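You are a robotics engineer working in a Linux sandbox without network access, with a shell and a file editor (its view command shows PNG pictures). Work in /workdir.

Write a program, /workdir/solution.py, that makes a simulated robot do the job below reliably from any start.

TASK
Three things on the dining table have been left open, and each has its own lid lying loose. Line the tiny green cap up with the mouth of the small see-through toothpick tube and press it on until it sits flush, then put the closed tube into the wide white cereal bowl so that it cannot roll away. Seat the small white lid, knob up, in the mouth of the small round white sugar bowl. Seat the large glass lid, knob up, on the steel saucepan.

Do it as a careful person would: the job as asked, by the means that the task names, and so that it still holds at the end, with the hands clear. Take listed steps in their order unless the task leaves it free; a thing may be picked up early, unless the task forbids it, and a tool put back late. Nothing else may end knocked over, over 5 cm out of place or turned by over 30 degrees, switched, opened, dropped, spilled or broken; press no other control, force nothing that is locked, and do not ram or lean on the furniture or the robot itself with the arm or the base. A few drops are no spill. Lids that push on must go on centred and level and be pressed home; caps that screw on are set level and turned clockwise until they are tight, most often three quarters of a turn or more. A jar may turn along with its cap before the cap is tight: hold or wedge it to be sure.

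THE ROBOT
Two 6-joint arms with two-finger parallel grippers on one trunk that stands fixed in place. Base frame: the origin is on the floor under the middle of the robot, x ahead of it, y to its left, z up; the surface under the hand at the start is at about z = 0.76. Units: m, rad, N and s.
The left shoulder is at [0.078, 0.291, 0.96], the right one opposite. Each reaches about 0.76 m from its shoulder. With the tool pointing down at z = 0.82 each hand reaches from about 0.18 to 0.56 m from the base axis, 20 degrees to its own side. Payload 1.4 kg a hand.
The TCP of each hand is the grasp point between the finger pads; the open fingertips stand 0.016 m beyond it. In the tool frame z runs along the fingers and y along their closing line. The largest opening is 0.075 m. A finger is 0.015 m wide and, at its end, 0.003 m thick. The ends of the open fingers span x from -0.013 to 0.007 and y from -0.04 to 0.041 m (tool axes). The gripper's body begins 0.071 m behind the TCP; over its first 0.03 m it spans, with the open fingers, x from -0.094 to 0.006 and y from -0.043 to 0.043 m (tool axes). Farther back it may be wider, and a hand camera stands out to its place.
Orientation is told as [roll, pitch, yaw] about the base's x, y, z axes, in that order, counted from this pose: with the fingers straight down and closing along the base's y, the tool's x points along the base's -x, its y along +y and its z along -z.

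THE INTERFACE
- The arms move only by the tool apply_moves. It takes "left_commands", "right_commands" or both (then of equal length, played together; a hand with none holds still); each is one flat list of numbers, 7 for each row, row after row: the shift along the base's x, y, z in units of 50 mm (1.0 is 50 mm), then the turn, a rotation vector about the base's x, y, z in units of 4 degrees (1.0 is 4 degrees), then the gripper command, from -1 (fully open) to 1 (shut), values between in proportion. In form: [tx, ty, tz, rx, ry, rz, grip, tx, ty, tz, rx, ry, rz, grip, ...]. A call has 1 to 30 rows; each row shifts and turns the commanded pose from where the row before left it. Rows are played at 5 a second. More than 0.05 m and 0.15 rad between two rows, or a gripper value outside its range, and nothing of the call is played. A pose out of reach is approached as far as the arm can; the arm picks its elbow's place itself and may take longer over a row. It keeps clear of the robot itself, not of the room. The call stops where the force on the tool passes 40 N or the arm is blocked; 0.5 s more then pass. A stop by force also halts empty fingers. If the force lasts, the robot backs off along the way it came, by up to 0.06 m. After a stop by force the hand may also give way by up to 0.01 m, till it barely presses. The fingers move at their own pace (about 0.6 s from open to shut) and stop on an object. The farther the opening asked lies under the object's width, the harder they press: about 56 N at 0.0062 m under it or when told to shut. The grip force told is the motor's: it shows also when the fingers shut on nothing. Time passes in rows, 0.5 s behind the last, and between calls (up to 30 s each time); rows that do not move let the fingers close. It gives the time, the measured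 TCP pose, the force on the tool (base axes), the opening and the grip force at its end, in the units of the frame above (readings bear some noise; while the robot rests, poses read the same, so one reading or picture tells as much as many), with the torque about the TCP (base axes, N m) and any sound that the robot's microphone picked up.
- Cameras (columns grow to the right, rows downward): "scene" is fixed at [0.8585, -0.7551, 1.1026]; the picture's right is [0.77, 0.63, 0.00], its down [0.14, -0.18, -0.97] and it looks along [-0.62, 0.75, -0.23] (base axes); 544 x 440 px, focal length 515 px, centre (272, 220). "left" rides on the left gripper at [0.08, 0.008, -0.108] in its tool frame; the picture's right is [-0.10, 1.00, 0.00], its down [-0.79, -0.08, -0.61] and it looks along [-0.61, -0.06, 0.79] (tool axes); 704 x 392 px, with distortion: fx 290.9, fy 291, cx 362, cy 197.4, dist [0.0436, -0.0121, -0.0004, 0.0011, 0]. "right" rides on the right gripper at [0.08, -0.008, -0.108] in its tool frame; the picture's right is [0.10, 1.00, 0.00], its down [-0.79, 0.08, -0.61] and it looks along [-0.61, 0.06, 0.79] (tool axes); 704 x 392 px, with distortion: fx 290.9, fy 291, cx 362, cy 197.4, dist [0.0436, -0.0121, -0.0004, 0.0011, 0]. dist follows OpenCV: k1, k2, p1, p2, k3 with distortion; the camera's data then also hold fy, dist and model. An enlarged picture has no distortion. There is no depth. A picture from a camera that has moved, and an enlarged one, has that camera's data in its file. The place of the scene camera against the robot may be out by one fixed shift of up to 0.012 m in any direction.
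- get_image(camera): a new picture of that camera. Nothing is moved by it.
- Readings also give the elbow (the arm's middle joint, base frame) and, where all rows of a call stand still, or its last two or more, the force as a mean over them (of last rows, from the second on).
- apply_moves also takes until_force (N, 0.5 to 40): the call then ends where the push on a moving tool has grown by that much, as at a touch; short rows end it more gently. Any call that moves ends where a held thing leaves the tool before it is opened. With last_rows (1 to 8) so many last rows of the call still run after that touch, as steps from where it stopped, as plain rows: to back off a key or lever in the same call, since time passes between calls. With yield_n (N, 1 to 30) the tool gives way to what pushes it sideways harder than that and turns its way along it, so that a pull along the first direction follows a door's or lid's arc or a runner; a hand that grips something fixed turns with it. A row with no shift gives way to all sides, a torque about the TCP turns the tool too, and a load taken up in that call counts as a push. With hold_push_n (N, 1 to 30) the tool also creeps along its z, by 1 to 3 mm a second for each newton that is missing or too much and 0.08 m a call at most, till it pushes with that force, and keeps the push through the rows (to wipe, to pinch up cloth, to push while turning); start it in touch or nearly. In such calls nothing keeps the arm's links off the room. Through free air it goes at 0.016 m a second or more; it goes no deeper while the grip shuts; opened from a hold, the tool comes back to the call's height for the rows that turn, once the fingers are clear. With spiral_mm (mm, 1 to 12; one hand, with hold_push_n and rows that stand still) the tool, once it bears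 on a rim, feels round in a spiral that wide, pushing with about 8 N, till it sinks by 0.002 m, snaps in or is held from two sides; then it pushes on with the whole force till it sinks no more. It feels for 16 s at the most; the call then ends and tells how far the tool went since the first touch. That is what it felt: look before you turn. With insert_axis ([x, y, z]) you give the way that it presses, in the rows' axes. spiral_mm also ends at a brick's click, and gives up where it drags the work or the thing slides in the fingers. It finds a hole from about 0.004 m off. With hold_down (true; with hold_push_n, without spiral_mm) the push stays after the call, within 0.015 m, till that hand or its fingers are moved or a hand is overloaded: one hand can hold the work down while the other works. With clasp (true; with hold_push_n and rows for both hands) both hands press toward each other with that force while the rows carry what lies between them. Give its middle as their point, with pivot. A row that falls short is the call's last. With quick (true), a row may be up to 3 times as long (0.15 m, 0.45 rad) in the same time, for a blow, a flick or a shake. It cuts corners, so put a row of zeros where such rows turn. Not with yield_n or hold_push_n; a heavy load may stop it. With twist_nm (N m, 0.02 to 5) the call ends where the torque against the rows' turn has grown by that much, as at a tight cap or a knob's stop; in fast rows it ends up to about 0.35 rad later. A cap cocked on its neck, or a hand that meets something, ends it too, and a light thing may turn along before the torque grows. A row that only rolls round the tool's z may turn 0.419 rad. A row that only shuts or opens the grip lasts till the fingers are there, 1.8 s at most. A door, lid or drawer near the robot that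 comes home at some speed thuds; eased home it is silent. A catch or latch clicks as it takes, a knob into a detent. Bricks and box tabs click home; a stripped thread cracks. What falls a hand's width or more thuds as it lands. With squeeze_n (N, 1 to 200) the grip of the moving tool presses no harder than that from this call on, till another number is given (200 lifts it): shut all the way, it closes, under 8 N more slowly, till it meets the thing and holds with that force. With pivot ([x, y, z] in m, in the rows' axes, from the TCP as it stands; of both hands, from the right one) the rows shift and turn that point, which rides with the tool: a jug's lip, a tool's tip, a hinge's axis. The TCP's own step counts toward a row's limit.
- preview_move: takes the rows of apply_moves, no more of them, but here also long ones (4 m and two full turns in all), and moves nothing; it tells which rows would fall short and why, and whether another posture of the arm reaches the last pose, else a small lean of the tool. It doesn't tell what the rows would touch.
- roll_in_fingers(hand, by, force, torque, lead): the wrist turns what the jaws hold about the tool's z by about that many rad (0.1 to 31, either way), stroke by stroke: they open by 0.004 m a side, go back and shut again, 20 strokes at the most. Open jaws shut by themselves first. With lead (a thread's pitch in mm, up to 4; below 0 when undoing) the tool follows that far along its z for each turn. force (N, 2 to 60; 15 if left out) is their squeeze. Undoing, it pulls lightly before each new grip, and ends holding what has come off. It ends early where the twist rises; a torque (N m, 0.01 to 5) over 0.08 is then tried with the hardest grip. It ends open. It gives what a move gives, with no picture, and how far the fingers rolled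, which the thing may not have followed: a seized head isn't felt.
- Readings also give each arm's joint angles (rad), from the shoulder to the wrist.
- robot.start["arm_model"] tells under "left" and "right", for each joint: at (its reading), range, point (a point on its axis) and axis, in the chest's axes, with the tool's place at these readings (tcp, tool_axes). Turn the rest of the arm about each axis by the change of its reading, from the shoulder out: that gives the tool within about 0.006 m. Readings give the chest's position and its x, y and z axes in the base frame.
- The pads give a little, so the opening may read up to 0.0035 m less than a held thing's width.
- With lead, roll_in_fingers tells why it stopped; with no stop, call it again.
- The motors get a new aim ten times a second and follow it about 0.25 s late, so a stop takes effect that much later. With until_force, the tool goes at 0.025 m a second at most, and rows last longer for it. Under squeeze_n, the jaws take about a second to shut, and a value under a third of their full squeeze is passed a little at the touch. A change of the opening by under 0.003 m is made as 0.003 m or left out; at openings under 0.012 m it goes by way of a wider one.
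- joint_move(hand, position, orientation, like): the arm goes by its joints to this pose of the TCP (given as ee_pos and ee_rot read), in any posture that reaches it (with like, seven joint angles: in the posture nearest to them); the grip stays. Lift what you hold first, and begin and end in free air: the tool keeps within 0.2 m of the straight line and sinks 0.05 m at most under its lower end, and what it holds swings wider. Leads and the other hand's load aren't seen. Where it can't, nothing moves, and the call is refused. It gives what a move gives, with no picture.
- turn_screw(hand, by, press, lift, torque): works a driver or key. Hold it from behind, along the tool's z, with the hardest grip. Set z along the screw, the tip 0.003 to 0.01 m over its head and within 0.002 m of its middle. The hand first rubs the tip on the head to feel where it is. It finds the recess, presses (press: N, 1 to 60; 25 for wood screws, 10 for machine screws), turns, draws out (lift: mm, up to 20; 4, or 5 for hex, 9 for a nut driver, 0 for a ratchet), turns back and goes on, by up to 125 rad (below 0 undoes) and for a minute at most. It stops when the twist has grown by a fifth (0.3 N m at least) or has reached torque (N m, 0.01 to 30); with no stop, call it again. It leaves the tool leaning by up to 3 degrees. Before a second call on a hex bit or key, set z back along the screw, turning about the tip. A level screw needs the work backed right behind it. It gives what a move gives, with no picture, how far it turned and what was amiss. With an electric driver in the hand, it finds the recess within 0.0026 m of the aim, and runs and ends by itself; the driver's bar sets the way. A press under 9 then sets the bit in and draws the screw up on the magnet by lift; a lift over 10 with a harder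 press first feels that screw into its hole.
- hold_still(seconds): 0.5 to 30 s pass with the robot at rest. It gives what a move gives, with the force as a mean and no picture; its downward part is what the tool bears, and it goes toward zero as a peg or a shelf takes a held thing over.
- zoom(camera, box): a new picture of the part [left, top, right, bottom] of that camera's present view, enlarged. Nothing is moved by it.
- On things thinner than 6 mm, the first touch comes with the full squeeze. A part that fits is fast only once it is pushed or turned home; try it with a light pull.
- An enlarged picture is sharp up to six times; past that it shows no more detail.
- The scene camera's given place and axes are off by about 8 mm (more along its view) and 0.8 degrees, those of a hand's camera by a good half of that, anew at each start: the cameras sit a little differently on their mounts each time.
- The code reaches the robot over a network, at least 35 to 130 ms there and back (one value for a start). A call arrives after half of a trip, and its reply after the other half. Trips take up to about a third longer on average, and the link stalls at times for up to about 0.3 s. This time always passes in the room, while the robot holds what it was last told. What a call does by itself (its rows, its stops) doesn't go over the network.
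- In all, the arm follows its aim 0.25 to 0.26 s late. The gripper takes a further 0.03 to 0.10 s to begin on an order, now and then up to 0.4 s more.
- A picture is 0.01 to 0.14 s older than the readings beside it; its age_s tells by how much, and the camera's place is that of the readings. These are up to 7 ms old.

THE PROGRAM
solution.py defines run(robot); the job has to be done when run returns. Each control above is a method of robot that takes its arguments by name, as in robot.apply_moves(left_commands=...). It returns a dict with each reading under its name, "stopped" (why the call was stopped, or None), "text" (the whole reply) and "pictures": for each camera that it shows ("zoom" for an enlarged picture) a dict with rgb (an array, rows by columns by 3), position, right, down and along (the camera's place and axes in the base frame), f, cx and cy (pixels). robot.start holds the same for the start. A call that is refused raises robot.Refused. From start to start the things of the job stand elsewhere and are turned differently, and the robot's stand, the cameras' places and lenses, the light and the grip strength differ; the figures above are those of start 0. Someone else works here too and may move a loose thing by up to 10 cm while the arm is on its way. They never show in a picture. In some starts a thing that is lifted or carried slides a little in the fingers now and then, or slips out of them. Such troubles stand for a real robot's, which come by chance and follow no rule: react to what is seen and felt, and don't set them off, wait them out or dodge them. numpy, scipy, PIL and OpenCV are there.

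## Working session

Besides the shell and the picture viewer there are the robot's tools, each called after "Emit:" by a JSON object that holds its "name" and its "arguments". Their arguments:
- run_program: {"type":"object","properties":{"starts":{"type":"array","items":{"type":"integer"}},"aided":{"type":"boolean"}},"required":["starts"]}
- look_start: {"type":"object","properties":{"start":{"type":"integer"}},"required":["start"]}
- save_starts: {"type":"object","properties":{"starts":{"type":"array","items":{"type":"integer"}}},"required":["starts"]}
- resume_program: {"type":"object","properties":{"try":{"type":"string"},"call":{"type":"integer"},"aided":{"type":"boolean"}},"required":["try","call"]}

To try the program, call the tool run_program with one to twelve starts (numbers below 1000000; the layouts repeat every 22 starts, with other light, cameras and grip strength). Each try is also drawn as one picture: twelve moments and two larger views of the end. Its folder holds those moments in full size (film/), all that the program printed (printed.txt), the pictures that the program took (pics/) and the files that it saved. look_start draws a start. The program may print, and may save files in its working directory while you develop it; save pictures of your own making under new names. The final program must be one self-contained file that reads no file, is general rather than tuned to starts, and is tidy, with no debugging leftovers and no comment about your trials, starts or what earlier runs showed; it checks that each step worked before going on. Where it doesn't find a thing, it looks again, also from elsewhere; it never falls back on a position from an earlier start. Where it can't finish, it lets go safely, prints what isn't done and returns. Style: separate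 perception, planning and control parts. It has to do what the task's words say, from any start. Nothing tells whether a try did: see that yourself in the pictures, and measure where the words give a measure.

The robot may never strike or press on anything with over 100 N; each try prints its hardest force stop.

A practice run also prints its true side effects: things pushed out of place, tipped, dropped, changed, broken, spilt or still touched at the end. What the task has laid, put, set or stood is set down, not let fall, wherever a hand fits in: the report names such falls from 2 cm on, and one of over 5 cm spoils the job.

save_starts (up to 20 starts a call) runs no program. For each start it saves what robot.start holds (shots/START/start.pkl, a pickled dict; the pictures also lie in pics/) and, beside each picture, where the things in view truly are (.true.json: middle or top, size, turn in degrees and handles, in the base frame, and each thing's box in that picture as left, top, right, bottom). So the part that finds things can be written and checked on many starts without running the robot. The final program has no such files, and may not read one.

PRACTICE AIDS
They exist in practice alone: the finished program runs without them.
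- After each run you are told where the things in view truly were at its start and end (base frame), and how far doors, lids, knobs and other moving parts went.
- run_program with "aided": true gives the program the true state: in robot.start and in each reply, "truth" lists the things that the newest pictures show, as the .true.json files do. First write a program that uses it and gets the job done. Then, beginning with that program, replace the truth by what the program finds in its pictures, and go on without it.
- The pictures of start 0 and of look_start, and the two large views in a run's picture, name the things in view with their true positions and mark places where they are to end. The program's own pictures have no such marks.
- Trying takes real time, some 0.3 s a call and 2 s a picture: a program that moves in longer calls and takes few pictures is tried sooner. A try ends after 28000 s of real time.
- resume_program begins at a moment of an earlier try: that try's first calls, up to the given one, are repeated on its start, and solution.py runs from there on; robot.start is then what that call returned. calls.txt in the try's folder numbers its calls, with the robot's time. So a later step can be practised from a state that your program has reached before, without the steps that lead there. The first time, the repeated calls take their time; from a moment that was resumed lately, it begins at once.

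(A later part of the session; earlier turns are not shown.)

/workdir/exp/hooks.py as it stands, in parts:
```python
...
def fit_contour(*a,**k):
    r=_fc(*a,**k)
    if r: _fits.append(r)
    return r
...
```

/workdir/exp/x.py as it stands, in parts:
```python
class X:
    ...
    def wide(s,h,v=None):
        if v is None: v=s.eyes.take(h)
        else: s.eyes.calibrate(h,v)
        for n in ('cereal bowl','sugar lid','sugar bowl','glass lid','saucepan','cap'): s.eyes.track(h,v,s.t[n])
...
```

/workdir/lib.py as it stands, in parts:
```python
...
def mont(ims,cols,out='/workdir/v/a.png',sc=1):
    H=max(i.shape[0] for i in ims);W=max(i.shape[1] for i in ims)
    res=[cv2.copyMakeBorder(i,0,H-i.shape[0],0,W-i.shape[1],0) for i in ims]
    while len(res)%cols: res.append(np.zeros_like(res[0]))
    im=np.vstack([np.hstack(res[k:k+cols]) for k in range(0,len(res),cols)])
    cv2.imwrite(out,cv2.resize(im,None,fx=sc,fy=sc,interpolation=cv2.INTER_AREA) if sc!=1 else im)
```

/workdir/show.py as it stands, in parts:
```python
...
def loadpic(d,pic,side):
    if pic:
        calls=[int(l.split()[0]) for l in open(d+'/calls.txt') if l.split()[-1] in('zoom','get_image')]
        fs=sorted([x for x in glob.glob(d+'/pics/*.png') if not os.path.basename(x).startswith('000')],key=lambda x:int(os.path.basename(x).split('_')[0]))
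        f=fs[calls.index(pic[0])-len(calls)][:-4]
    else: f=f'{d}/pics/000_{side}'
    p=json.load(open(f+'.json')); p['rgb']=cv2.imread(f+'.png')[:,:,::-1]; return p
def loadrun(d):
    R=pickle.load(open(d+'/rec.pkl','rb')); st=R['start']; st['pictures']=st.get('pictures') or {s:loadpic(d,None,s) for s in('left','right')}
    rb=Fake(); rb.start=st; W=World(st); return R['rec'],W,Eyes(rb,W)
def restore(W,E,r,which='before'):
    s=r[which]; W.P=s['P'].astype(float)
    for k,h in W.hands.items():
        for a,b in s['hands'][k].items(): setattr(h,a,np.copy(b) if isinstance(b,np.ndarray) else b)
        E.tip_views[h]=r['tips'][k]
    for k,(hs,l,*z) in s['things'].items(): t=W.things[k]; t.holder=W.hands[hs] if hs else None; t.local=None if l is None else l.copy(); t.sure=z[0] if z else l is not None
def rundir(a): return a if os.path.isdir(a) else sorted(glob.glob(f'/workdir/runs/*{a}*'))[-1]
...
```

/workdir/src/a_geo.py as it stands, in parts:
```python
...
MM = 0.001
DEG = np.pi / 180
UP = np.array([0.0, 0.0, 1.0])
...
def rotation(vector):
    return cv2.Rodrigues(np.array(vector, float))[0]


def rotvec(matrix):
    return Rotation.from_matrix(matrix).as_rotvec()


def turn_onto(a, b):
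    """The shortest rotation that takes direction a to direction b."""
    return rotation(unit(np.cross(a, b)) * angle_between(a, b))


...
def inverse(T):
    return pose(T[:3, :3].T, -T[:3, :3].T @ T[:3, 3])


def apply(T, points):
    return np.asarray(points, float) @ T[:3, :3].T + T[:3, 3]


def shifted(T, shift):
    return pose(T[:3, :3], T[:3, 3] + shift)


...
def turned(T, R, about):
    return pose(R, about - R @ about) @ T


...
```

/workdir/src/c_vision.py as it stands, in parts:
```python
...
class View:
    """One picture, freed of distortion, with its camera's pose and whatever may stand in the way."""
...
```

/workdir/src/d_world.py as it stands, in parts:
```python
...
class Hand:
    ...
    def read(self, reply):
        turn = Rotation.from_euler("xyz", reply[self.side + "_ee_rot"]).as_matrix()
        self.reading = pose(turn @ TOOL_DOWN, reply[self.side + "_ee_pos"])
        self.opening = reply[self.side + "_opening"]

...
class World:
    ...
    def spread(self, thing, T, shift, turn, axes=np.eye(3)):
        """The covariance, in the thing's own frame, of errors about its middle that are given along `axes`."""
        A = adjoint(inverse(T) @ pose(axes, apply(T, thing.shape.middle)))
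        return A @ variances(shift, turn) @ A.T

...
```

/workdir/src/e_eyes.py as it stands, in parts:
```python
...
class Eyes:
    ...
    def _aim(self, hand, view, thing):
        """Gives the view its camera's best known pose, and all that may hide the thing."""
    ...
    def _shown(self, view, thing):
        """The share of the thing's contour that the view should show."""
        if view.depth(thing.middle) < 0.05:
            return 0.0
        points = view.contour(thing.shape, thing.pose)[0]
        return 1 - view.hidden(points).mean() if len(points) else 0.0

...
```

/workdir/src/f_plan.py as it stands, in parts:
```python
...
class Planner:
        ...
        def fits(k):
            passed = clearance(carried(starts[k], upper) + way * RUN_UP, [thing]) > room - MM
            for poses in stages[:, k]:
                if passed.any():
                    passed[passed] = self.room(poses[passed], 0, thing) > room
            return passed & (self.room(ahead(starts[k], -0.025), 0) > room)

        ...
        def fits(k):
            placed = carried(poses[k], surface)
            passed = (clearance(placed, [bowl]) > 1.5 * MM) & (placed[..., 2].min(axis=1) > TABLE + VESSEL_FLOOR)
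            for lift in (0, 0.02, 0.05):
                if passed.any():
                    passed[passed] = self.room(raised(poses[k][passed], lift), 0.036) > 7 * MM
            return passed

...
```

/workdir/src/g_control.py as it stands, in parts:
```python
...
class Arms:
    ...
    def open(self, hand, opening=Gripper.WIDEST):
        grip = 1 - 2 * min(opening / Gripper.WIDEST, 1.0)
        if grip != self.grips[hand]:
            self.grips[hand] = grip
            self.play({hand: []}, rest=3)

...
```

```bash
cd /workdir && cat t35.py | head -40; python3 t35.py glass 030 2>&1 | cut -c1-200; python3 t35.py glass 029 2>&1 | cut -c1-200; ./sm 030 | cut -c1-160
```

```text
# the last moves before a lid is let go
import glob,re,sys
for f in sorted(sum((glob.glob(f'/workdir/runs/{r}_*/log.txt') for r in sys.argv[2:]),[])):
    L=open(f).read().split('\n'); cur=None
    for i,l in enumerate(L):
        if '>> seat_lid' in l: cur=l.split('seat_lid')[1].split()[0]
        if '== lower' in l and cur==sys.argv[1]:
            seq=[]; j=i-1
            while j>0 and '>> locate' not in L[j] and len(seq)<11:
                m=re.search(r'mv (\w)(\d+) .*off \[(.*?)\]',L[j])
                if m:
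                    seq.append(','.join(f'{float(x):.0f}' for x in m.group(3).split()).replace('-0','0'))
                    if int(m.group(2))>8: break
                elif ' track ' in L[j] and (not seq or seq[-1]!='|'): seq.append('|')
                j-=1
            s=next((x for x in L[i:] if '== seated '+cur in x),'')
            print(f.split('/')[-2][1:].replace('_start',':'),' '.join(seq[::-1]),' =>',re.sub(' +',' ',s.split('lid')[-1]))
30:212 -2,2,2 | -2,1,4 | -1,0,-3 | 0,0,1 -1,0,-1 0,0,2 0,0,5 2,1,7  =>  True [-2.5 0.2 -1. ] 0.6
30:213 | -1,0,-5 | 1,0,3 | 0,0,3 -1,0,-1 1,1,-1 1,-1,1 2,-1,3 3,-1,7  =>  True [-2. 2.2 -1. ] 1.1
30:214 1,0,3 | 0,0,2 | -1,0,-4 | 0,0,1 0,1,-1 1,-1,1 1,0,3 1,0,4  =>  True [-1.4 -2.8 -0.8] 0.5
30:215 -1,0,1 | -1,0,1 | 0,-1,2 | 0,0,1 0,0,0 0,-1,-1 0,0,3 2,1,4  =>  True [-2.1 1.4 -1.5] 0.8
30:216 | 0,-1,-2 | -2,1,-4 | 0,0,0 0,0,0 0,0,2 0,-1,2 1,0,3 2,-2,7  =>  True [-1.4 -0.4 -2.7] 0.9
30:217 0,0,1 | 2,-1,7 | -3,1,-10 | 0,0,3 -2,0,-3 0,-1,5 2,0,5  =>  True [-2.8 1.4 -3.3] 0.3
30:218 -2,0,1 | 0,1,4 | -1,-1,0 | -2,1,-5 0,0,0 2,0,2 2,1,6 2,1,9  =>  True [-5.6 1.6 -1.4] 0.4
30:219 0,0,0 | 2,0,1 | 0,0,-1 | 0,0,1 1,-1,3 0,1,-3 0,0,3 0,1,6  =>  True [-2.1 -0.2 -1.1] 0.5
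30:220 2,-1,3 | -2,0,-3 | 2,1,2 0,0,0 0,0,2 0,0,0 0,0,0 1,-1,3 3,1,6  =>  True [-3. 0.8 -3.4] 0.4
30:221 | -3,0,-19 | -2,0,2 1,0,6 0,0,2 -1,0,-2 2,0,5 -1,1,0 0,-2,4 1,1,7  =>  True [-5.2 -3.2 1.5] 0.1
30:243 -2,1,-1 | -1,1,-1 | 0,0,-2 | 0,0,-1 -1,1,-3 0,0,5 3,1,8  =>  False [-3.3 -2.5 3. ] 3.3
30:265 -1,2,5 | 2,1,12 | 0,1,0 | 1,1,-5 0,0,4 2,-2,4 3,2,5  =>  True [-2.1 0.8 -4.1] 0.9
29:200 | 3,-2,4 | -1,1,-3 | -1,0,1 2,0,1 0,-1,-1 1,1,1 1,-1,4 1,0,7  =>  True [-1.9 1.3 -0.7] 0.5
29:201 0,1,-1 | 0,1,-5 | 0,1,1 | -1,0,2 -1,0,-3 0,0,0 2,0,4  =>  True [-4.4 1.9 -2. ] 0.4
29:202 | 0,0,6 | 0,0,0 | 0,0,0 2,0,0 -1,0,-1 1,-1,0 2,1,4 3,-2,7  =>  True [-3.1 1. -2.9] 0.6
29:203 | -2,0,-5 | -2,2,-2 2,0,2 0,0,0 0,0,3 -1,0,-1 1,1,1 3,-2,2 4,0,6  =>  True [-2.7 2.3 -2.4] 0.6
29:204 | 0,0,3 | -1,0,-2 | 0,0,0 0,1,-1 0,1,-2 2,0,2 1,-1,4 2,0,7  =>  True [-0.7 -1.8 0.2] 0.5
29:205 | -2,1,1 | 0,0,3 | -1,0,-1 0,-1,-1 0,0,-1 0,0,3 1,0,4 2,1,7  =>  True [-3.8 0.8 -2.2] 0.3
29:206 2,0,5 | 2,1,5 | 0,0,-1 | -1,1,-3 0,0,-2 1,-1,3 2,1,4  =>  True [-2.8 0.2 -0.3] 0.6
29:207 0,0,1 | 2,1,4 | -1,0,-2 | 0,0,1 0,-2,0 2,1,-1 2,-2,2 3,0,5  =>  True [-0.3 -1.7 0.7] 0.5
29:208 | 1,1,-4 | 1,0,2 | -2,1,1 0,-1,-1 1,0,3 -1,0,-4 -1,0,4 -1,2,7  =>  True [-3.1 -0.2 -0.1] 0.7
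29:209 1,-1,7 | -2,0,-4 | -2,0,1 0,0,1 2,-1,2 0,1,-1 0,-1,1 2,0,4 3,0,7  =>  True [-3.4 1.7 -2.6] 0.2
29:210 -1,1,0 | 1,0,2 | -1,0,-4 | -1,0,2 2,0,4 0,-2,0 2,0,2 2,0,5  =>  True [-2.2 0.1 -0.2] 0.7
29:211 -2,-2,0 | -1,-2,1 | -1,2,0 | 0,0,0 0,1,0 0,0,0 1,-1,1 2,0,4  =>  True [-1.2 2.3 -0.4] 0.6
030_start212 [175 310.6] END pics 68 cpu 110 hooks:1/5 gap:0.0005 
030_start213 [171 320.1] END pics 65 cpu 104 hooks:1/4 gap:0.0006 
030_start214 [166 284.4] END pics 65 cpu 92 hooks:1/4 gap:0.0005 
030_start215 [166 295.0] END pics 66 cpu 86 hooks:1/6 gap:0.0004 
030_start216 [184 377.3] END pics 69 cpu 143 hooks:1/4 gap:0.0010 
[101 219.6] !! TROUBLE in pick the sugar lid slipped out of the fingers
030_start217 [178 364.5] END pics 67 cpu 143 hooks:1/4 gap:0.0006 
[140 277.8] !! TROUBLE in seat_lid the glass lid slipped out of the fingers
030_start218 [186 405.8] END pics 72 cpu 172 hooks:1/4 gap:0.0008 
[91 177.6] !! TROUBLE in close_in the sugar lid isn't where it was
[146 302.0] !! TROUBLE in pick the glass lid slipped out of the fingers
030_start219 [152 307.8] END pics 59 cpu 123 hooks:1/4 gap:0.0007 
030_start220 [165 293.7] END pics 61 cpu 88 hooks:1/4 gap:0.0004 
030_start221 [203 447.0] END pics 80 cpu 213 hooks:1/5 gap:0.0005 
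[112 229.8] !! TROUBLE in close_in the fingers didn't get round the sugar lid
[173 357.6] !! TROUBLE in seat_lid the glass lid isn't where it was
[177 370.8] !! TROUBLE in seat_lid the glass lid isn't where it was
030_start243 [248 622.6] END pics 101 cpu 252 hooks:1/5 gap:0.0004 
[179 367.2] == seated glass lid False [-3.3 -2.5 3 ] 3.3
[179 367.2] !! TROUBLE in seat_lid the glass lid doesn't sit right
[179 367.2] == seated glass lid False [-3.3 -2.5 3 ] 3.3
[200 428.2] !! TROUBLE in seat_lid the saucepan isn't where it was
[208 457.6] !! TROUBLE in seat_lid the saucepan isn't where it was
[216 489.3] !! TROUBLE in seat_lid the saucepan isn't where it was
030_start265 [197 467.1] END pics 81 cpu 220 hooks:1/5 gap:0.0003 
```

```bash
cd /workdir && n=$(grep "seat_lid glass" runs/030_start221/log.txt | head -1 | sed 's/^\[ *\([0-9]*\).*/\1/'); ./lg 030_start221 . 150 $n 205 | grep -v "track . \(cereal\|sugar\)\|>> locate\| mv " | head -70
```

```text
[152 312.5] == seated sugar lid True [1.1 -0.2 -1.2] 0.4
[152 312.5] >> seat_lid glass lid saucepan
[152 312.5] >> pick glass lid [left,right] 
[154 317.8] #131 track l saucepan OK f291 q[0.65 0.65] c0.93 in [-3.7 1.3 -3 ] 0.1 at [736 234 804] 2.4s
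[154 317.8] #132 track l glass lid OK f291 q[0.71 0.68] c0.60 in [6.2 -1.5 -1.7] 0.1 at [470 249 789] 2.7s
[155 317.8] #133 track l glass lid OK f515 q[0.66 0.66] c0.60 in [-0.1 0 -0.5] 0.1 at [469 249 789] 2.5s
[155 317.8] >> close_in left glass lid T[42 0 32]z[-0.83 0 -0.56] T[470 245 813]z[0.66 0.5 -0.56]
[158 328.8] #134 track l glass lid OK f463 q[0.64 0.63] c0.79 in [1.3 -0.9 0.5] 0.2 at [469 250 789] 4.2s
[160 334.2] #135 track l glass lid OK f405 q[0.63 0.63] c0.86 in [0.2 -0.4 0.6] 0.1 at [470 250 789] 4.2s
[162 339.7] #136 track l glass lid OK f291 q[0.64 0.64] c0.81 in [0.3 -0.3 0.3] 0.1 at [470 250 789] 2.1s
[169 349.1] #137 track l glass lid OK f352 q[0.66 0.66] c0.81 in [-0.2 0.1 -0.4] 0.1 at [468 252 816] ax [0.01 0 1 ] 4.2s
[171 357.6] #138 track l saucepan OK f291 q[0.66 0.66] c0.29 in [3.7 3.1 0.6] 0.3 at [737 234 805] 3.5s
[172 357.6] #139 track l glass lid MISS f291 q[0.48 0.47] c0.78 2.3s
[172 357.6] #140 track l saucepan OK f291 q[0.67 0.66] c0.29 in [0 0.3 -0.8] 0.1 at [736 234 805] 1.8s
[173 357.6] #141 track l glass lid MISS f291 q[0.5 0.48] c0.78 2.4s
[173 357.6] #142 track l saucepan OK f291 q[0.69 0.69] c0.29 in [-0.1 0.2 -0.5] 0.1 at [736 234 805]
[173 357.6] !! TROUBLE in seat_lid the glass lid isn't where it was
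[173 357.6] >> seat_lid glass lid saucepan
[175 370.8] #144 track l saucepan OK f291 q[0.68 0.68] c0.32 in [0.3 1.2 0 ] 0.2 at [733 230 805] 1.9s
[176 370.8] #145 track l glass lid MISS f291 q[0.43 0.39] c0.77 4.7s
[176 370.8] #146 track l saucepan OK f291 q[0.69 0.68] c0.32 in [-0.2 0.4 -0.7] 0.1 at [732 230 805]
[177 370.8] #147 track l glass lid MISS f291 q[0.53 0.4 ] c0.78 4.4s
[177 370.8] #148 track l saucepan OK f291 q[0.7 0.7] c0.32 in [-0.2 0.2 -0.3] 0.1 at [732 230 805]
[177 370.8] !! TROUBLE in seat_lid the glass lid isn't where it was
[177 370.8] >> seat_lid glass lid saucepan
[179 389.4] #149 track l saucepan OK f291 q[0.68 0.67] c0.28 in [0.3 -0.1 -0.8] 0.0 at [731 230 805] 3.6s
[180 389.4] #150 track l glass lid OK f291 q[0.56 0.49] c0.75 in [-0.4 -1.1 -1.1] 3.2 at [729 230 909] ax [-0.04 0.04 1 ] 4.6s
[180 389.4] #151 track l saucepan OK f291 q[0.72 0.72] c0.29 in [-0.7 1.4 -4.3] 0.6 at [731 230 805] 2.2s
[182 401.5] #152 track l glass lid OK f291 q[0.56 0.56] c0.75 in [-0.1 0.1 -0.3] 0.0 at [726 230 894] ax [0.01 0 1 ] 2.3s
[182 401.5] #153 track l saucepan MISS f291 q[0.23 0.21] c0.38 3.5s
[184 408.3] #154 track l glass lid OK f291 q[0.56 0.56] c0.75 in [-0.1 0 0 ] 0.0 at [724 230 871] ax [0.04 -0.01 1 ] 2.3s
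[193 422.8] == lower left T[727 228 896]z[0.78 0.24 -0.58] -> True 
[193 422.8] >> let_go left 0.0620 0.0040 0.0698
[195 426.4] >> look_at glass lid 0.2893
[195 426.4] == viewpoint left [0.725 0.231 0.872] -> T[594 205 972]z[0.63 0.1 -0.77] 
[198 431.4] #156 track l glass lid OK f291 q[0.68 0.68] c0.96 in [-4.6 2.2 0.5] 0.6 at [725 228 874] 5.0s
[199 431.4] #157 track l glass lid OK f823 q[0.63 0.62] c0.96 in [-0.1 -0.1 0.1] 0.0 at [726 228 873] 2.9s
[199 431.4] == seated glass lid True [-5.2 -3.2 1.5] 0.1
[202 447.0] #159 track l saucepan OK f291 q[0.72 0.71] c0.31 in [-2.1 3.3 1.5] 0.2 at [732 231 805]
[202 447.0] #160 track l glass lid OK f291 q[0.67 0.67] c0.76 in [1.7 0.1 1.1] 0.1 at [726 229 873] 1.7s
[203 447.0] #164 track r saucepan OK f291 q[0.65 0.63] c0.64 in [0 1.7 -5.6] 0.4 at [730 228 805] 1.0s
[203 447.0] #165 track r glass lid OK f291 q[0.58 0.58] c0.89 in [0.4 -1.7 0.4] 0.1 at [726 228 873] 1.9s
[203 447.0] == seated sugar lid True [2.7 0.2 -1.5] 0.3
[203 447.0] == seated glass lid True [-7 1.1 0.8] 0.1
[203 447.0] END pics 80 cpu 213
```

```bash
cd /workdir && ls runs/030_start243/pics | sed -n 60,90p | tr '\n' ' '; cat lib.py | head -40; cat mont.py
```

```text
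077_zoom.png 081_zoom.json 081_zoom.png 082_zoom.json 082_zoom.png 090_zoom.json 090_zoom.png 095_left.json 095_left.png 096_zoom.json 096_zoom.png 098_zoom.json 098_zoom.png 112_left.json 112_left.png 113_zoom.json 113_zoom.png 117_right.json 117_right.png 118_zoom.json 118_zoom.png 120_left.json 120_left.png 122_zoom.json 122_zoom.png 124_right.json 124_right.png 126_left.json 126_left.png 128_zoom.json 128_zoom.png import pickle,sys,glob,os,time,json
for _f in sorted(glob.glob('/workdir/src/[a-z]_*.py')): exec(compile(open(_f).read(),_f,'exec'))
np.set_printoptions(precision=4,suppress=True,linewidth=200)
TN={'sugar bowl lid':'sugar lid','sugar bowl':'sugar bowl','toothpick tube':'tube','cereal bowl':'cereal bowl','saucepan lid':'glass lid','saucepan':'saucepan'}
def truthd(tr):
    out={}
    for t in tr:
        n='cap' if t['name']=='lid' and t['size'][0]<0.03 else TN.get(t['name'])
        if n: out[n]=t
    return out
def true_pose(n,t):
    c=np.array(t['centre'],float)
    if n=='saucepan': c[1]-=0.083
    if n=='tube': return along_axis(c*[1,1,0]+[-0.025,0,0.7705],[1,0,0])
    return along_axis([c[0],c[1],0.76])
def start_of(n): return pickle.load(open(f'/workdir/shots/{n}/start.pkl','rb'))
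def truth_of(n):
    f=glob.glob(f'/workdir/shots/{n}/pics/*scene.true.json')[0]
    return {k:true_pose(k,t) for k,t in truthd(json.load(open(f))['things']).items()}
def bgr(view): return (cv2.cvtColor(view.lab,cv2.COLOR_Lab2BGR)*255).clip(0,255).astype(np.uint8)
def dots(im,px,sc,col):
    for u in px:
        if abs(u).max()<3000: cv2.circle(im,tuple(np.round(((u+0.5)*sc-0.5)*16).astype(int)),12,col,-1,cv2.LINE_AA,4)
def draw(view,items,sc=1,text=''):
    im=bgr(view); im[view.free==0]=im[view.free==0]*[1,0.6,0.6]+[40,0,0] if 0 else (im[view.free==0]*0.7+[60,0,0]).clip(0,255)
    im=cv2.resize(im,None,fx=sc,fy=sc,interpolation=cv2.INTER_CUBIC)
    for it in items:
        if view.depth(apply(it[1],it[0].middle))<0.02: continue
        P,_=view.contour(it[0],it[1])
        if len(P): dots(im,view.project(P),sc,it[2] if len(it)>2 else (0,0,255))
    cv2.putText(im,text,(3,14),0,0.45,(0,255,255),1)
    return im
def mont(ims,cols,out='/workdir/v/a.png',sc=1):
    H=max(i.shape[0] for i in ims);W=max(i.shape[1] for i in ims)
    res=[cv2.copyMakeBorder(i,0,H-i.shape[0],0,W-i.shape[1],0) for i in ims]
    while len(res)%cols: res.append(np.zeros_like(res[0]))
    im=np.vstack([np.hstack(res[k:k+cols]) for k in range(0,len(res),cols)])
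    cv2.imwrite(out,cv2.resize(im,None,fx=sc,fy=sc,interpolation=cv2.INTER_AREA) if sc!=1 else im)
import pickle,sys,numpy as np,cv2
def ld(s): return pickle.load(open(f'shots/{s}/start.pkl','rb'))
for k in range(0,24,4):
    rows=[]
    for s in range(k,k+4):
        p=ld(s)['pictures']
        sc=cv2.resize(p['scene']['rgb'],(485,392))
        r=np.hstack([sc,p['right']['rgb'],p['left']['rgb']]).copy()
        cv2.putText(r,str(s),(5,25),0,1,(255,255,0),2)
        rows.append(r)
    cv2.imwrite(f'v/m{k}.png',np.vstack(rows)[:,:,::-1])
```

```bash
cd /workdir && ls runs/030_start243/pics/*.png | sed 's/.*\///' | awk -F_ '$1>=160 && $1<=216' | tr '\n' ' '; python3 - <<'E'
import cv2,glob,numpy as np
exec(open('/workdir/lib.py').read())
fs=[glob.glob(f'/workdir/runs/030_start243/pics/{n}_*.png') for n in (163,178,198,206)]+[glob.glob(f'/workdir/runs/030_start221/pics/{n}_*.png') for n in (171,183)]
print(fs)
mont([cv2.imread(f[0]) for f in fs if f],2)
E
```

```text
171_right.png 172_zoom.png 175_left.png 176_zoom.png 179_zoom.png 181_zoom.png 186_zoom.png 193_zoom.png 195_left.png 196_zoom.png 199_zoom.png 201_zoom.png 212_left.png 213_zoom.png 216_left.png [[], [], [], [], [], []]Traceback (most recent call last):
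  File "<stdin>", line 5, in <module>
  File "<string>", line 34, in mont
ValueError: max() iterable argument is empty
```

```bash
cd /workdir && sed -n 1,30p replay.py; ls runs/030_start243/pics/*.png | wc -l; sed -n '160,168p' runs/030_start243/calls.txt | cut -c1-120
```

```text
# replay.py rundir [from to]: run the filter again over the recorded looks with the present code
exec(open('/workdir/show.py').read().split("if __name__")[0])
def mm(v): return np.round(np.asarray(v)*1000,1)
fits=[]; _fc=fit_contour
def fit_contour(*a,**k):
    r=_fc(*a,**k)
    if r: fits.append(r)
    return r
def replay(d,lo=0,hi=999,quiet=False,each=None):
    rec,W,E=loadrun(d); restore(W,E,rec[lo]); last=None; prev=rec[lo]['before']
    for i,r in list(enumerate(rec))[lo:hi]:
        s=r['before']; h=W.hands[r['side']]; th=W.things[r['thing']]
        rp={}
        for k,x in s['hands'].items():
            rp[k+'_ee_rot']=Rotation.from_matrix(x['reading'][:3,:3]@TOOL_DOWN.T).as_euler('xyz'); rp[k+'_ee_pos']=x['reading'][:3,3]; rp[k+'_opening']=x['opening']
        W.note_readings(rp)
        for k,(hs,l) in s['things'].items():
            t=W.things[k]; p=prev['things'][k]
            if hs!=p[0] or (l is None)!=(p[1] is None) or (l is not None and not np.allclose(l,p[1])):
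                t.holder=W.hands[hs] if hs else None; t.local=None if l is None else l.copy(); W._reset(t.index,s['P'][t.index,t.index])
            elif l is not None: W.P[t.index,t.index]+=(s['P']-prev['P'])[t.index,t.index]
        prev=r['after']
        if (r['pic'],r['side'])!=last:
            v=View(loadpic(d,r['pic'],r['side'])); last=(r['pic'],r['side'])
            if v.f[0]<300: E.calibrate(h,v)
        fits.clear(); a0=inverse(h.camera)@th.pose if th.known else None
        if r['kind']=='track' and not th.known: continue
        ok=getattr(E,r['kind'])(h,v,th,*r['args'][0],**r['args'][1])
        fs=sorted(fits,key=lambda f:-f.quality); tr=r['truth'].get(th.name); t=''
        if ok and a0 is not None:
105
160 333.6 s apply_moves
161 333.7 s zoom
162 338.3 s apply_moves
163 338.5 s get_image
164 339.0 s zoom
165 342.8 s apply_moves
166 343.0 s zoom
167 348.1 s apply_moves
168 348.2 s zoom
```

```bash
cd /workdir && cat show.py | cut -c1-220
```

```text
# show.py rundir idx... : overlays of recorded looks (after state red, prediction green)
exec(open('/workdir/lib.py').read())
class Fake: pass
def loadpic(d,pic,side):
    if pic:
        calls=[int(l.split()[0]) for l in open(d+'/calls.txt') if l.split()[-1] in('zoom','get_image')]
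        fs=sorted([x for x in glob.glob(d+'/pics/*.png') if not os.path.basename(x).startswith('000')],key=lambda x:int(os.path.basename(x).split('_')[0]))
        f=fs[calls.index(pic[0])-len(calls)][:-4]
    else: f=f'{d}/pics/000_{side}'
    p=json.load(open(f+'.json')); p['rgb']=cv2.imread(f+'.png')[:,:,::-1]; return p
def loadrun(d):
    R=pickle.load(open(d+'/rec.pkl','rb')); st=R['start']; st['pictures']=st.get('pictures') or {s:loadpic(d,None,s) for s in('left','right')}
    rb=Fake(); rb.start=st; W=World(st); return R['rec'],W,Eyes(rb,W)
def restore(W,E,r,which='before'):
    s=r[which]; W.P=s['P'].astype(float)
    for k,h in W.hands.items():
        for a,b in s['hands'][k].items(): setattr(h,a,np.copy(b) if isinstance(b,np.ndarray) else b)
        E.tip_views[h]=r['tips'][k]
    for k,(hs,l,*z) in s['things'].items(): t=W.things[k]; t.holder=W.hands[hs] if hs else None; t.local=None if l is None else l.copy(); t.sure=z[0] if z else l is not None
def rundir(a): return a if os.path.isdir(a) else sorted(glob.glob(f'/workdir/runs/*{a}*'))[-1]
if __name__=='__main__' and sys.argv[0].endswith('show.py'):
    d=rundir(sys.argv[1]); rec,W,E=loadrun(d); ims=[]; sc=1
    for a in sys.argv[2:]:
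        if a.startswith('s='): sc=float(a[2:]); continue
        r=rec[int(a.rstrip('n'))]; v=View(loadpic(d,r['pic'],r['side'])); h=W.hands[r['side']]; th=W.things[r['thing']]
        restore(W,E,r); pred=inverse(h.camera)@th.pose if th.known else None
        restore(W,E,r,'after'); E._aim(h,v,th)
        im=draw(v,[],1,f"#{a} {r['side']} {r['thing']} {r['ok']} q{r['fit'][1] if r['fit'] else 0:.2f}")
        if not a.endswith('n'):
          for T,col in ((pred,(0,200,0)),(r['fit'][0] if r['fit'] else None,(0,0,255))):
            if T is not None:
                P,_=v.contour(th.shape,v.pose@T)
                if len(P): dots(im,v.project(P[~v.hidden(P)]),1,col)
        ims.append(im)
    mont(ims,2 if sc>0.7 else 3,sc=sc)
```

```bash
cd /workdir && python3 show.py 030_start243 139 147 160 && cp v/a.png v/a1.png && python3 show.py 030_start221 139 150 152 && python3 -c "
import cv2,numpy as np
a=cv2.imread('v/a1.png');b=cv2.imread('v/a.png')
t=[a[:392,:704],a[:392,704:],a[392:,:704],b[:392,:704],b[:392,704:],b[392:,:704]]
cv2.imwrite('v/b.png',np.vstack([np.hstack(t[k:k+2]) for k in (0,2,4)]))"
```

```text
(no output)
```

View /workdir/v/b.png

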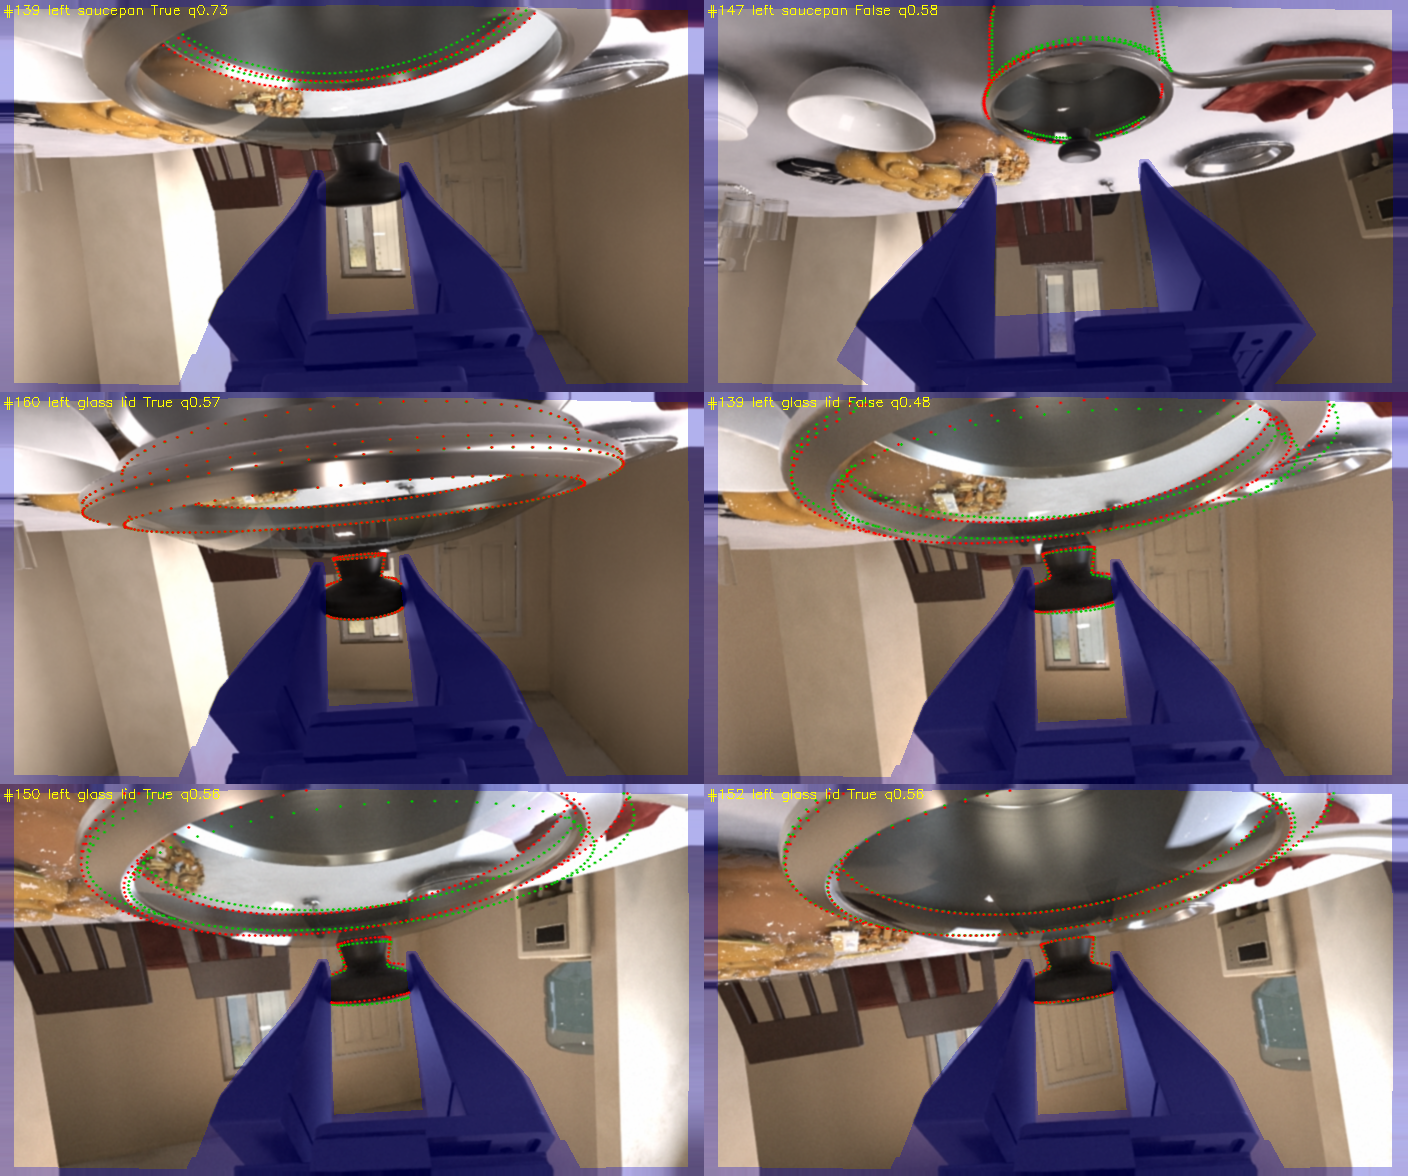

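```bash
cd /workdir && cat > t46.py <<'E'
exec(open('/workdir/show.py').read().split("if __name__")[0])
d=rundir('030_start221'); rec,W,E=loadrun(d)
for i in (137,139,145,150,152,154):
    r=rec[i]; v=View(loadpic(d,r['pic'],r['side'])); h=W.hands[r['side']]; th=W.things[r['thing']]
    restore(W,E,rec[137],'after'); l0=th.local.copy(); restore(W,E,r); th.local=l0
    E._aim(h,v,th); fits=[]; rng=np.random.default_rng(0)
    cov=W.spread(th,th.pose,6*MM,8*DEG); knob=apply(th.pose,UP*0.053)
    for k in range(60):
        T=turned(th.pose,rotation(rng.normal(0,3*DEG,3)),knob); T=shifted(T,rng.normal(0,.001,3))
        f=fit_contour(v,th.shape,T,th.pose,cov,5)
        if f: fits.append(f)
    fits.sort(key=lambda f:-f.quality)
    for f in fits[:2]:
        a=inverse(h.pose)@f.pose
        print(i,round(f.quality,2),np.round((apply(a,UP*.053)-apply(l0,UP*.053))*1000,1),np.round(np.degrees(rotvec(turn_onto(l0[:3,2],a[:3,2]))),1))
d=rundir('030_start243'); rec,W,E=loadrun(d)
for i in (139,160):
    r=rec[i]; h=W.hands['left']; restore(W,E,r); pan=W.things['saucepan']; R0=h.reading.copy()
    for up in (0,0.02):
      out=[]
      for back in (0,.02,.04,.06,.08,.1,.13):
        h.reading=shifted(R0,[-back,0,up]); E._aim(h,E.wide[h],pan); out.append(round(E._shown(E.wide[h],pan),2))
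      print(i,up,out)
E
python3 t46.py
```

```text
137 0.66 [ 0.2 -0.  -0.2] [ 0.  0. -0.]
137 0.66 [ 0.2 -0.  -0.2] [ 0.  0. -0.]
139 0.66 [ 1.8 -0.1 -0.4] [ 1.5 -1.6 -2.2]
139 0.57 [0.8 0.3 0.6] [ 1.6 -1.2 -2.3]
145 0.64 [ 1.4 -0.4 -0. ] [ 1.5 -1.5 -2.2]
145 0.6 [1.  0.2 0.4] [ 1.6 -1.3 -2.3]
150 0.62 [ 1.7 -0.1 -0.3] [ 1.5 -1.6 -2.3]
150 0.61 [ 1.5  0.4 -0.1] [ 1.6 -1.5 -2.4]
152 0.59 [ 1.6  0.4 -0.1] [ 1.6 -1.6 -2.4]
152 0.54 [1.7 0.3 0.2] [ 1.5 -1.8 -2.2]
154 0.58 [ 1.6  0.4 -0.1] [ 1.6 -1.5 -2.4]
154 0.48 [ 1.4 -0.1  1.4] [ 1.5  0.2 -2.3]
139 0 [np.float64(0.32), np.float64(0.36), np.float64(0.45), np.float64(0.6), np.float64(0.75), np.float64(0.8), np.float64(0.75)]
139 0.02 [np.float64(0.24), np.float64(0.29), np.float64(0.33), np.float64(0.4), np.float64(0.51), np.float64(0.65), np.float64(0.79)]
160 0 [np.float64(0.08), np.float64(0.15), np.float64(0.21), np.float64(0.28), np.float64(0.33), np.float64(0.34), np.float64(0.41)]
160 0.02 [np.float64(0.12), np.float64(0.09), np.float64(0.11), np.float64(0.11), np.float64(0.14), np.float64(0.14), np.float64(0.15)]
```

```bash
cd /workdir && ./lg 030_start221 " mv |lower" 130 168 194; ./lg 030_start265 " mv |lower|track" 130 168 194 | tail -24
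```

```text
[168 349.1] mv l7 [469 247 843] F[0 0 -6] o40.0 off [-0.5 -0.2 -0.5] 0.0
[170 357.6] mv l18 [736 230 942] F[-5 0 -4] o40.0 off [0.9 0.4 3.8] 0.5
[174 370.8] mv l9 [735 232 937] F[10 -1 -2] o40.0 off [0.9 -1 -4.5] 0.6
[178 389.4] mv l15 [732 230 944] F[-13 3 -5] o40.0 off [0.9 1.4 2.4] 0.3
[181 401.5] mv l4 [729 228 930] F[-7 2 -3] o40.0 off [-0.9 1 -3 ] 0.6
[183 408.3] mv l2 [728 227 907] F[16 -3 -3] o40.0 off [-2.6 -0.2 -19 ] 2.0
[185 411.9] mv l3 [730 227 923] F[-1 1 -6] o40.0 off [-1.5 -0.4 2.5] 0.5
[186 413.1] mv l3 [732 228 929] F[6 -2 -2] o40.0 off [1 0.3 6 ] 1.0
[187 414.1] mv l2 [731 227 926] F[-14 2 -5] o40.0 off [0.1 0.2 1.8] 0.1
[188 415.4] mv l4 [730 227 923] F[6 -1 -4] o40.0 off [-1.2 -0.3 -1.7] 0.6
[189 416.6] mv l3 [733 227 922] F[18 -2 -2] o40.0 off [1.8 -0.4 5.1] 0.7
[190 417.9] mv l4 [731 228 912] F[12 -2 -2] o40.0 off [-0.6 1.4 -0.1] 0.1
[191 419.7] mv l6 [732 226 912] F[-6 2 -1] o40.0 off [0.2 -1.6 3.8] 0.5
[192 421.3] mv l5 [733 228 911] F[-4 0 -1] o40.0 off [1 1.1 7 ] 0.5
[193 422.8] mv l5 [730 229 907] F[-2 0 0] o40.0 
[193 422.8] == lower left T[727 228 896]z[0.78 0.24 -0.58] -> True 
[194 424.2] mv l3 [732 229 908] F[6 -2 1] o61.8 
[186 421.6] mv l14 [600 235 978] F[2 0 -1] o75.1 off [-1 1.6 -2.2] 0.3
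[187 421.6] #171 track l cereal bowl OK f291 q[0.86] c1.00 in [3.4 -1.6 -0.1] 0.2 at [741 -33 794]
[187 421.6] #172 track l saucepan OK f291 q[0.56 0.55] c0.47 in [-3.6 5.2 0.3] 0.8 at [720 225 806] 3.8s
[187 421.6] #173 track l glass lid OK f291 q[0.62 0.62] c0.94 in [-6.1 -4.3 1.2] 2.2 at [720 228 868] ax [0.02 0.01 1 ] 5.2s
[187 421.6] #174 track l sugar bowl OK f291 q[0.5 0.5] c0.26 in [0.4 -2.6 -2 ] 0.3 at [683 -200 793] 1.7s
[188 421.6] #175 track l glass lid OK f832 q[0.6 0.6] c0.91 in [0 -0.1 0.3] 0.2 at [721 228 868] ax [0.02 0.01 1 ] 3.0s
[189 439.3] mv l15 [348 332 1028] F[3 -1 2] o75.1 off [-2 0.1 4.8] 1.7
[190 443.0] mv r15 [349 -331 1024] F[4 1 3] o74.8 off [0.8 -0.8 2.5] 0.2
[191 443.0] #176 track l cereal bowl OK f291 q[0.72] c0.69 in [0.4 -4.7 0.5] 0.3 at [741 -32 794]
[191 443.0] #177 track l saucepan OK f291 q[0.74] c0.33 in [2.4 2.6 2.9] 0.2 at [726 227 806]
[191 443.0] #178 track l glass lid OK f291 q[0.63 0.63] c0.75 in [-0.7 1.1 1.1] 0.1 at [723 228 869] ax [0.02 0.01 1 ] 1.8s
[191 443.0] #179 track l sugar bowl MISS f291 q[0.53 0.53] c0.49 
[191 443.0] #180 track l sugar lid OK f291 q[0.73] c0.74 in [0 0.9 -0.2] 0.2 at [683 -200 836]
[192 443.0] #181 track r cereal bowl OK f291 q[0.7 0.69] c0.40 in [-4.6 -2.8 1.2] 0.2 at [740 -34 794]
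[192 443.0] #182 track r saucepan OK f291 q[0.64 0.64] c0.82 in [3.7 3 -5.4] 0.5 at [724 228 806] 1.1s
[192 443.0] #183 track r glass lid OK f291 q[0.55 0.55] c0.81 in [0.5 -0.1 -0.5] 0.1 at [723 228 869] ax [0.02 0.01 1 ] 1.9s
[192 443.0] #184 track r sugar bowl MISS f291 q[0.53 0.53] c0.54 
[192 443.0] #185 track r sugar lid MISS f291 q[0.54 0.54] c0.56 
[193 455.7] mv r15 [608 -213 944] F[-3 -1 -1] o74.8 off [0.8 -1 -5.4] 0.5
[194 455.7] #187 track r cereal bowl OK f291 q[0.77 0.77] c1.00 in [5.5 0.2 1 ] 0.2 at [741 -31 794]
[194 455.7] #188 track r saucepan OK f291 q[0.69 0.59] c0.41 in [-0.1 3.3 -6.5] 0.6 at [721 225 806] 1.4s
[194 455.7] #189 track r glass lid OK f291 q[0.63 0.63] c0.28 in [0.4 -0.9 -1.4] 0.2 at [723 228 869] ax [0.02 0.01 1 ] 3.8s
[194 455.7] #190 track r sugar bowl OK f291 q[0.63 0.62] c1.00 in [-1 0.6 -0.8] 0.1 at [682 -200 793] 1.8s
[194 455.7] #191 track r sugar lid OK f291 q[0.7 0.66] c0.54 in [0 -0.7 -1.7] 0.1 at [683 -200 836]
```

```bash
cd /workdir && for r in $(ls runs | cut -c1-3 | sort -u | sed -n '14,28p'); do python3 t35.py glass $r; done 2>&1 | awk '{n++} /False/{print} END{print n}' | cut -c1-200; python3 t35.py glass 023 024 028 | sed 's/ .* =>/ /' | tr '\n' ';' | cut -c1-1500; echo; python3 t35.py sugar 028 029 030 | awk '{n++} /False/{print} END{print n}'
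```

```text
18:11 | 1,-1,4 0,0,0 | -1,0,-5 1,0,3 1,0,4 -1,0,-1 0,1,0 1,0,4 4,-1,7  =>  False [-2.3 1.3 -5.9] 0.2
18:11 -2,0,-2 1,-1,2 0,-1,2 | -1,0,-1 -2,1,0 0,0,1 1,1,0 0,0,0 0,0,3 3,0,5  =>  False [-1.4 1.2 -6.2] 0.1
18:11 -1,0,-3 -1,-1,-1 0,0,3 | 0,-1,-1 0,0,0 1,0,2 0,0,1 -1,0,1 0,0,4 2,0,7  =>  False [-0.4 0.1 -7.7] 0.2
18:11 | 0,0,0 | 0,-1,-1 0,1,-1 0,0,-1 0,0,2 -1,-2,-1 0,1,-1 0,1,2 2,-1,6  =>  False [ 0.2 0.1 -8.1] 0.2
18:7 -1,0,2 1,0,1 1,-2,1 | 1,1,1 1,0,1 2,0,1 0,0,3 0,1,0 1,0,1 1,0,4  =>  False [-2.4 0.6 -6.8] 0.3
18:7 1,-1,4 0,-1,2 1,0,0 | 3,0,1 -2,0,-1 0,0,0 2,0,4 0,0,-1 0,0,1 1,0,4  =>  False [-2. 0.3 -7.1] 0.4
18:9 | -1,0,-2 -1,0,-2 0,0,2 | 0,0,2 -2,1,-2 2,2,0 0,-1,2 3,1,4 4,0,8  =>  False [-2.8 1.4 -5.1] 0.4
20:22 2,-1,4 | 2,-1,1 | 0,0,0 | 1,1,0 -1,-1,-1 0,0,0 3,0,2 4,0,5  =>  False [ 7.1 -0.6 5.6] 3.4
20:27 | -2,0,-4 2,0,4 1,-1,2 | 0,1,-1 -1,0,0 2,0,3 1,0,0 1,0,2 3,-1,6  =>  False [-9.3 3.6 -1.3] 0.9
21:27 0,-2,2 | 0,0,1 | 0,2,-2 -1,-1,-1 0,2,-2 0,0,-1 0,1,-3 1,0,4 2,0,7  =>  False [-9.1 1.1 -1.1] 1.0
30:243 -2,1,-1 | -1,1,-1 | 0,0,-2 | 0,0,-1 -1,1,-3 0,0,5 3,1,8  =>  False [-3.3 -2.5 3. ] 3.3
102
23:100   True [-1.9 0.4 -2.2] 0.4;23:101   True [-3.7 2. -2.4] 0.3;23:102   True [ 0.2 0.2 -0.8] 0.6;23:103   True [-3.7 2.6 -1.1] 0.6;23:104   True [-2.1 0.3 -3.6] 0.1;23:105   True [ 0.8 -0.9 0.4] 0.5;23:106   True [-1.3 -1.3 -0.4] 0.6;23:107   True [-2.5 1.5 -3.3] 0.3;24:108   True [-2.4 -2.4 -0.8] 0.3;24:109   True [-4. 0.6 -2.4] 0.9;24:110   True [-2.1 0.3 -1. ] 0.8;24:111   True [-0.1 -1.6 -0.1] 0.6;24:112   True [-1.6 1.2 -1.9] 0.5;24:113   True [ 0.6 -0.7 -1.6] 0.5;24:114   True [-4. 1. -2.7] 0.5;24:115   True [ 2. -0.6 -0.1] 0.4;24:116   True [-1.3 0.1 0.6] 0.2;24:117   True [-0.5 -1.7 -0.3] 0.6;24:126   True [-0.9 -4.3 -0.1] 0.7;28:118   True [0.3 0.7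 0.4] 0.1;28:119   True [-3.4 1.4 -2.9] 0.8;28:120   True [-1.3 -1.3 -1.2] 0.3;28:121   True [-1.6 -2.6 0.1] 0.3;28:133   True [-1.2 0.3 -3.8] 0.6;28:135   True [-3.8 2.2 -1.4] 0.9;28:139   True [-3.4 -1.2 -0.5] 0.5;28:144   True [-2.1 1.1 -0.3] 0.8;28:148   True [-3.1 0.7 -2.3] 0.6;28:151   True [-1.4 -2.7 0.4] 0.3;

29:207 0,1,2 | 1,0,4 | 0,-1,-1 | -1,-1,0 -1,1,-1 1,-2,2 5,1,4 5,-2,8  =>  False [ 6.6 -2.1 4.1] 10.5
35
```

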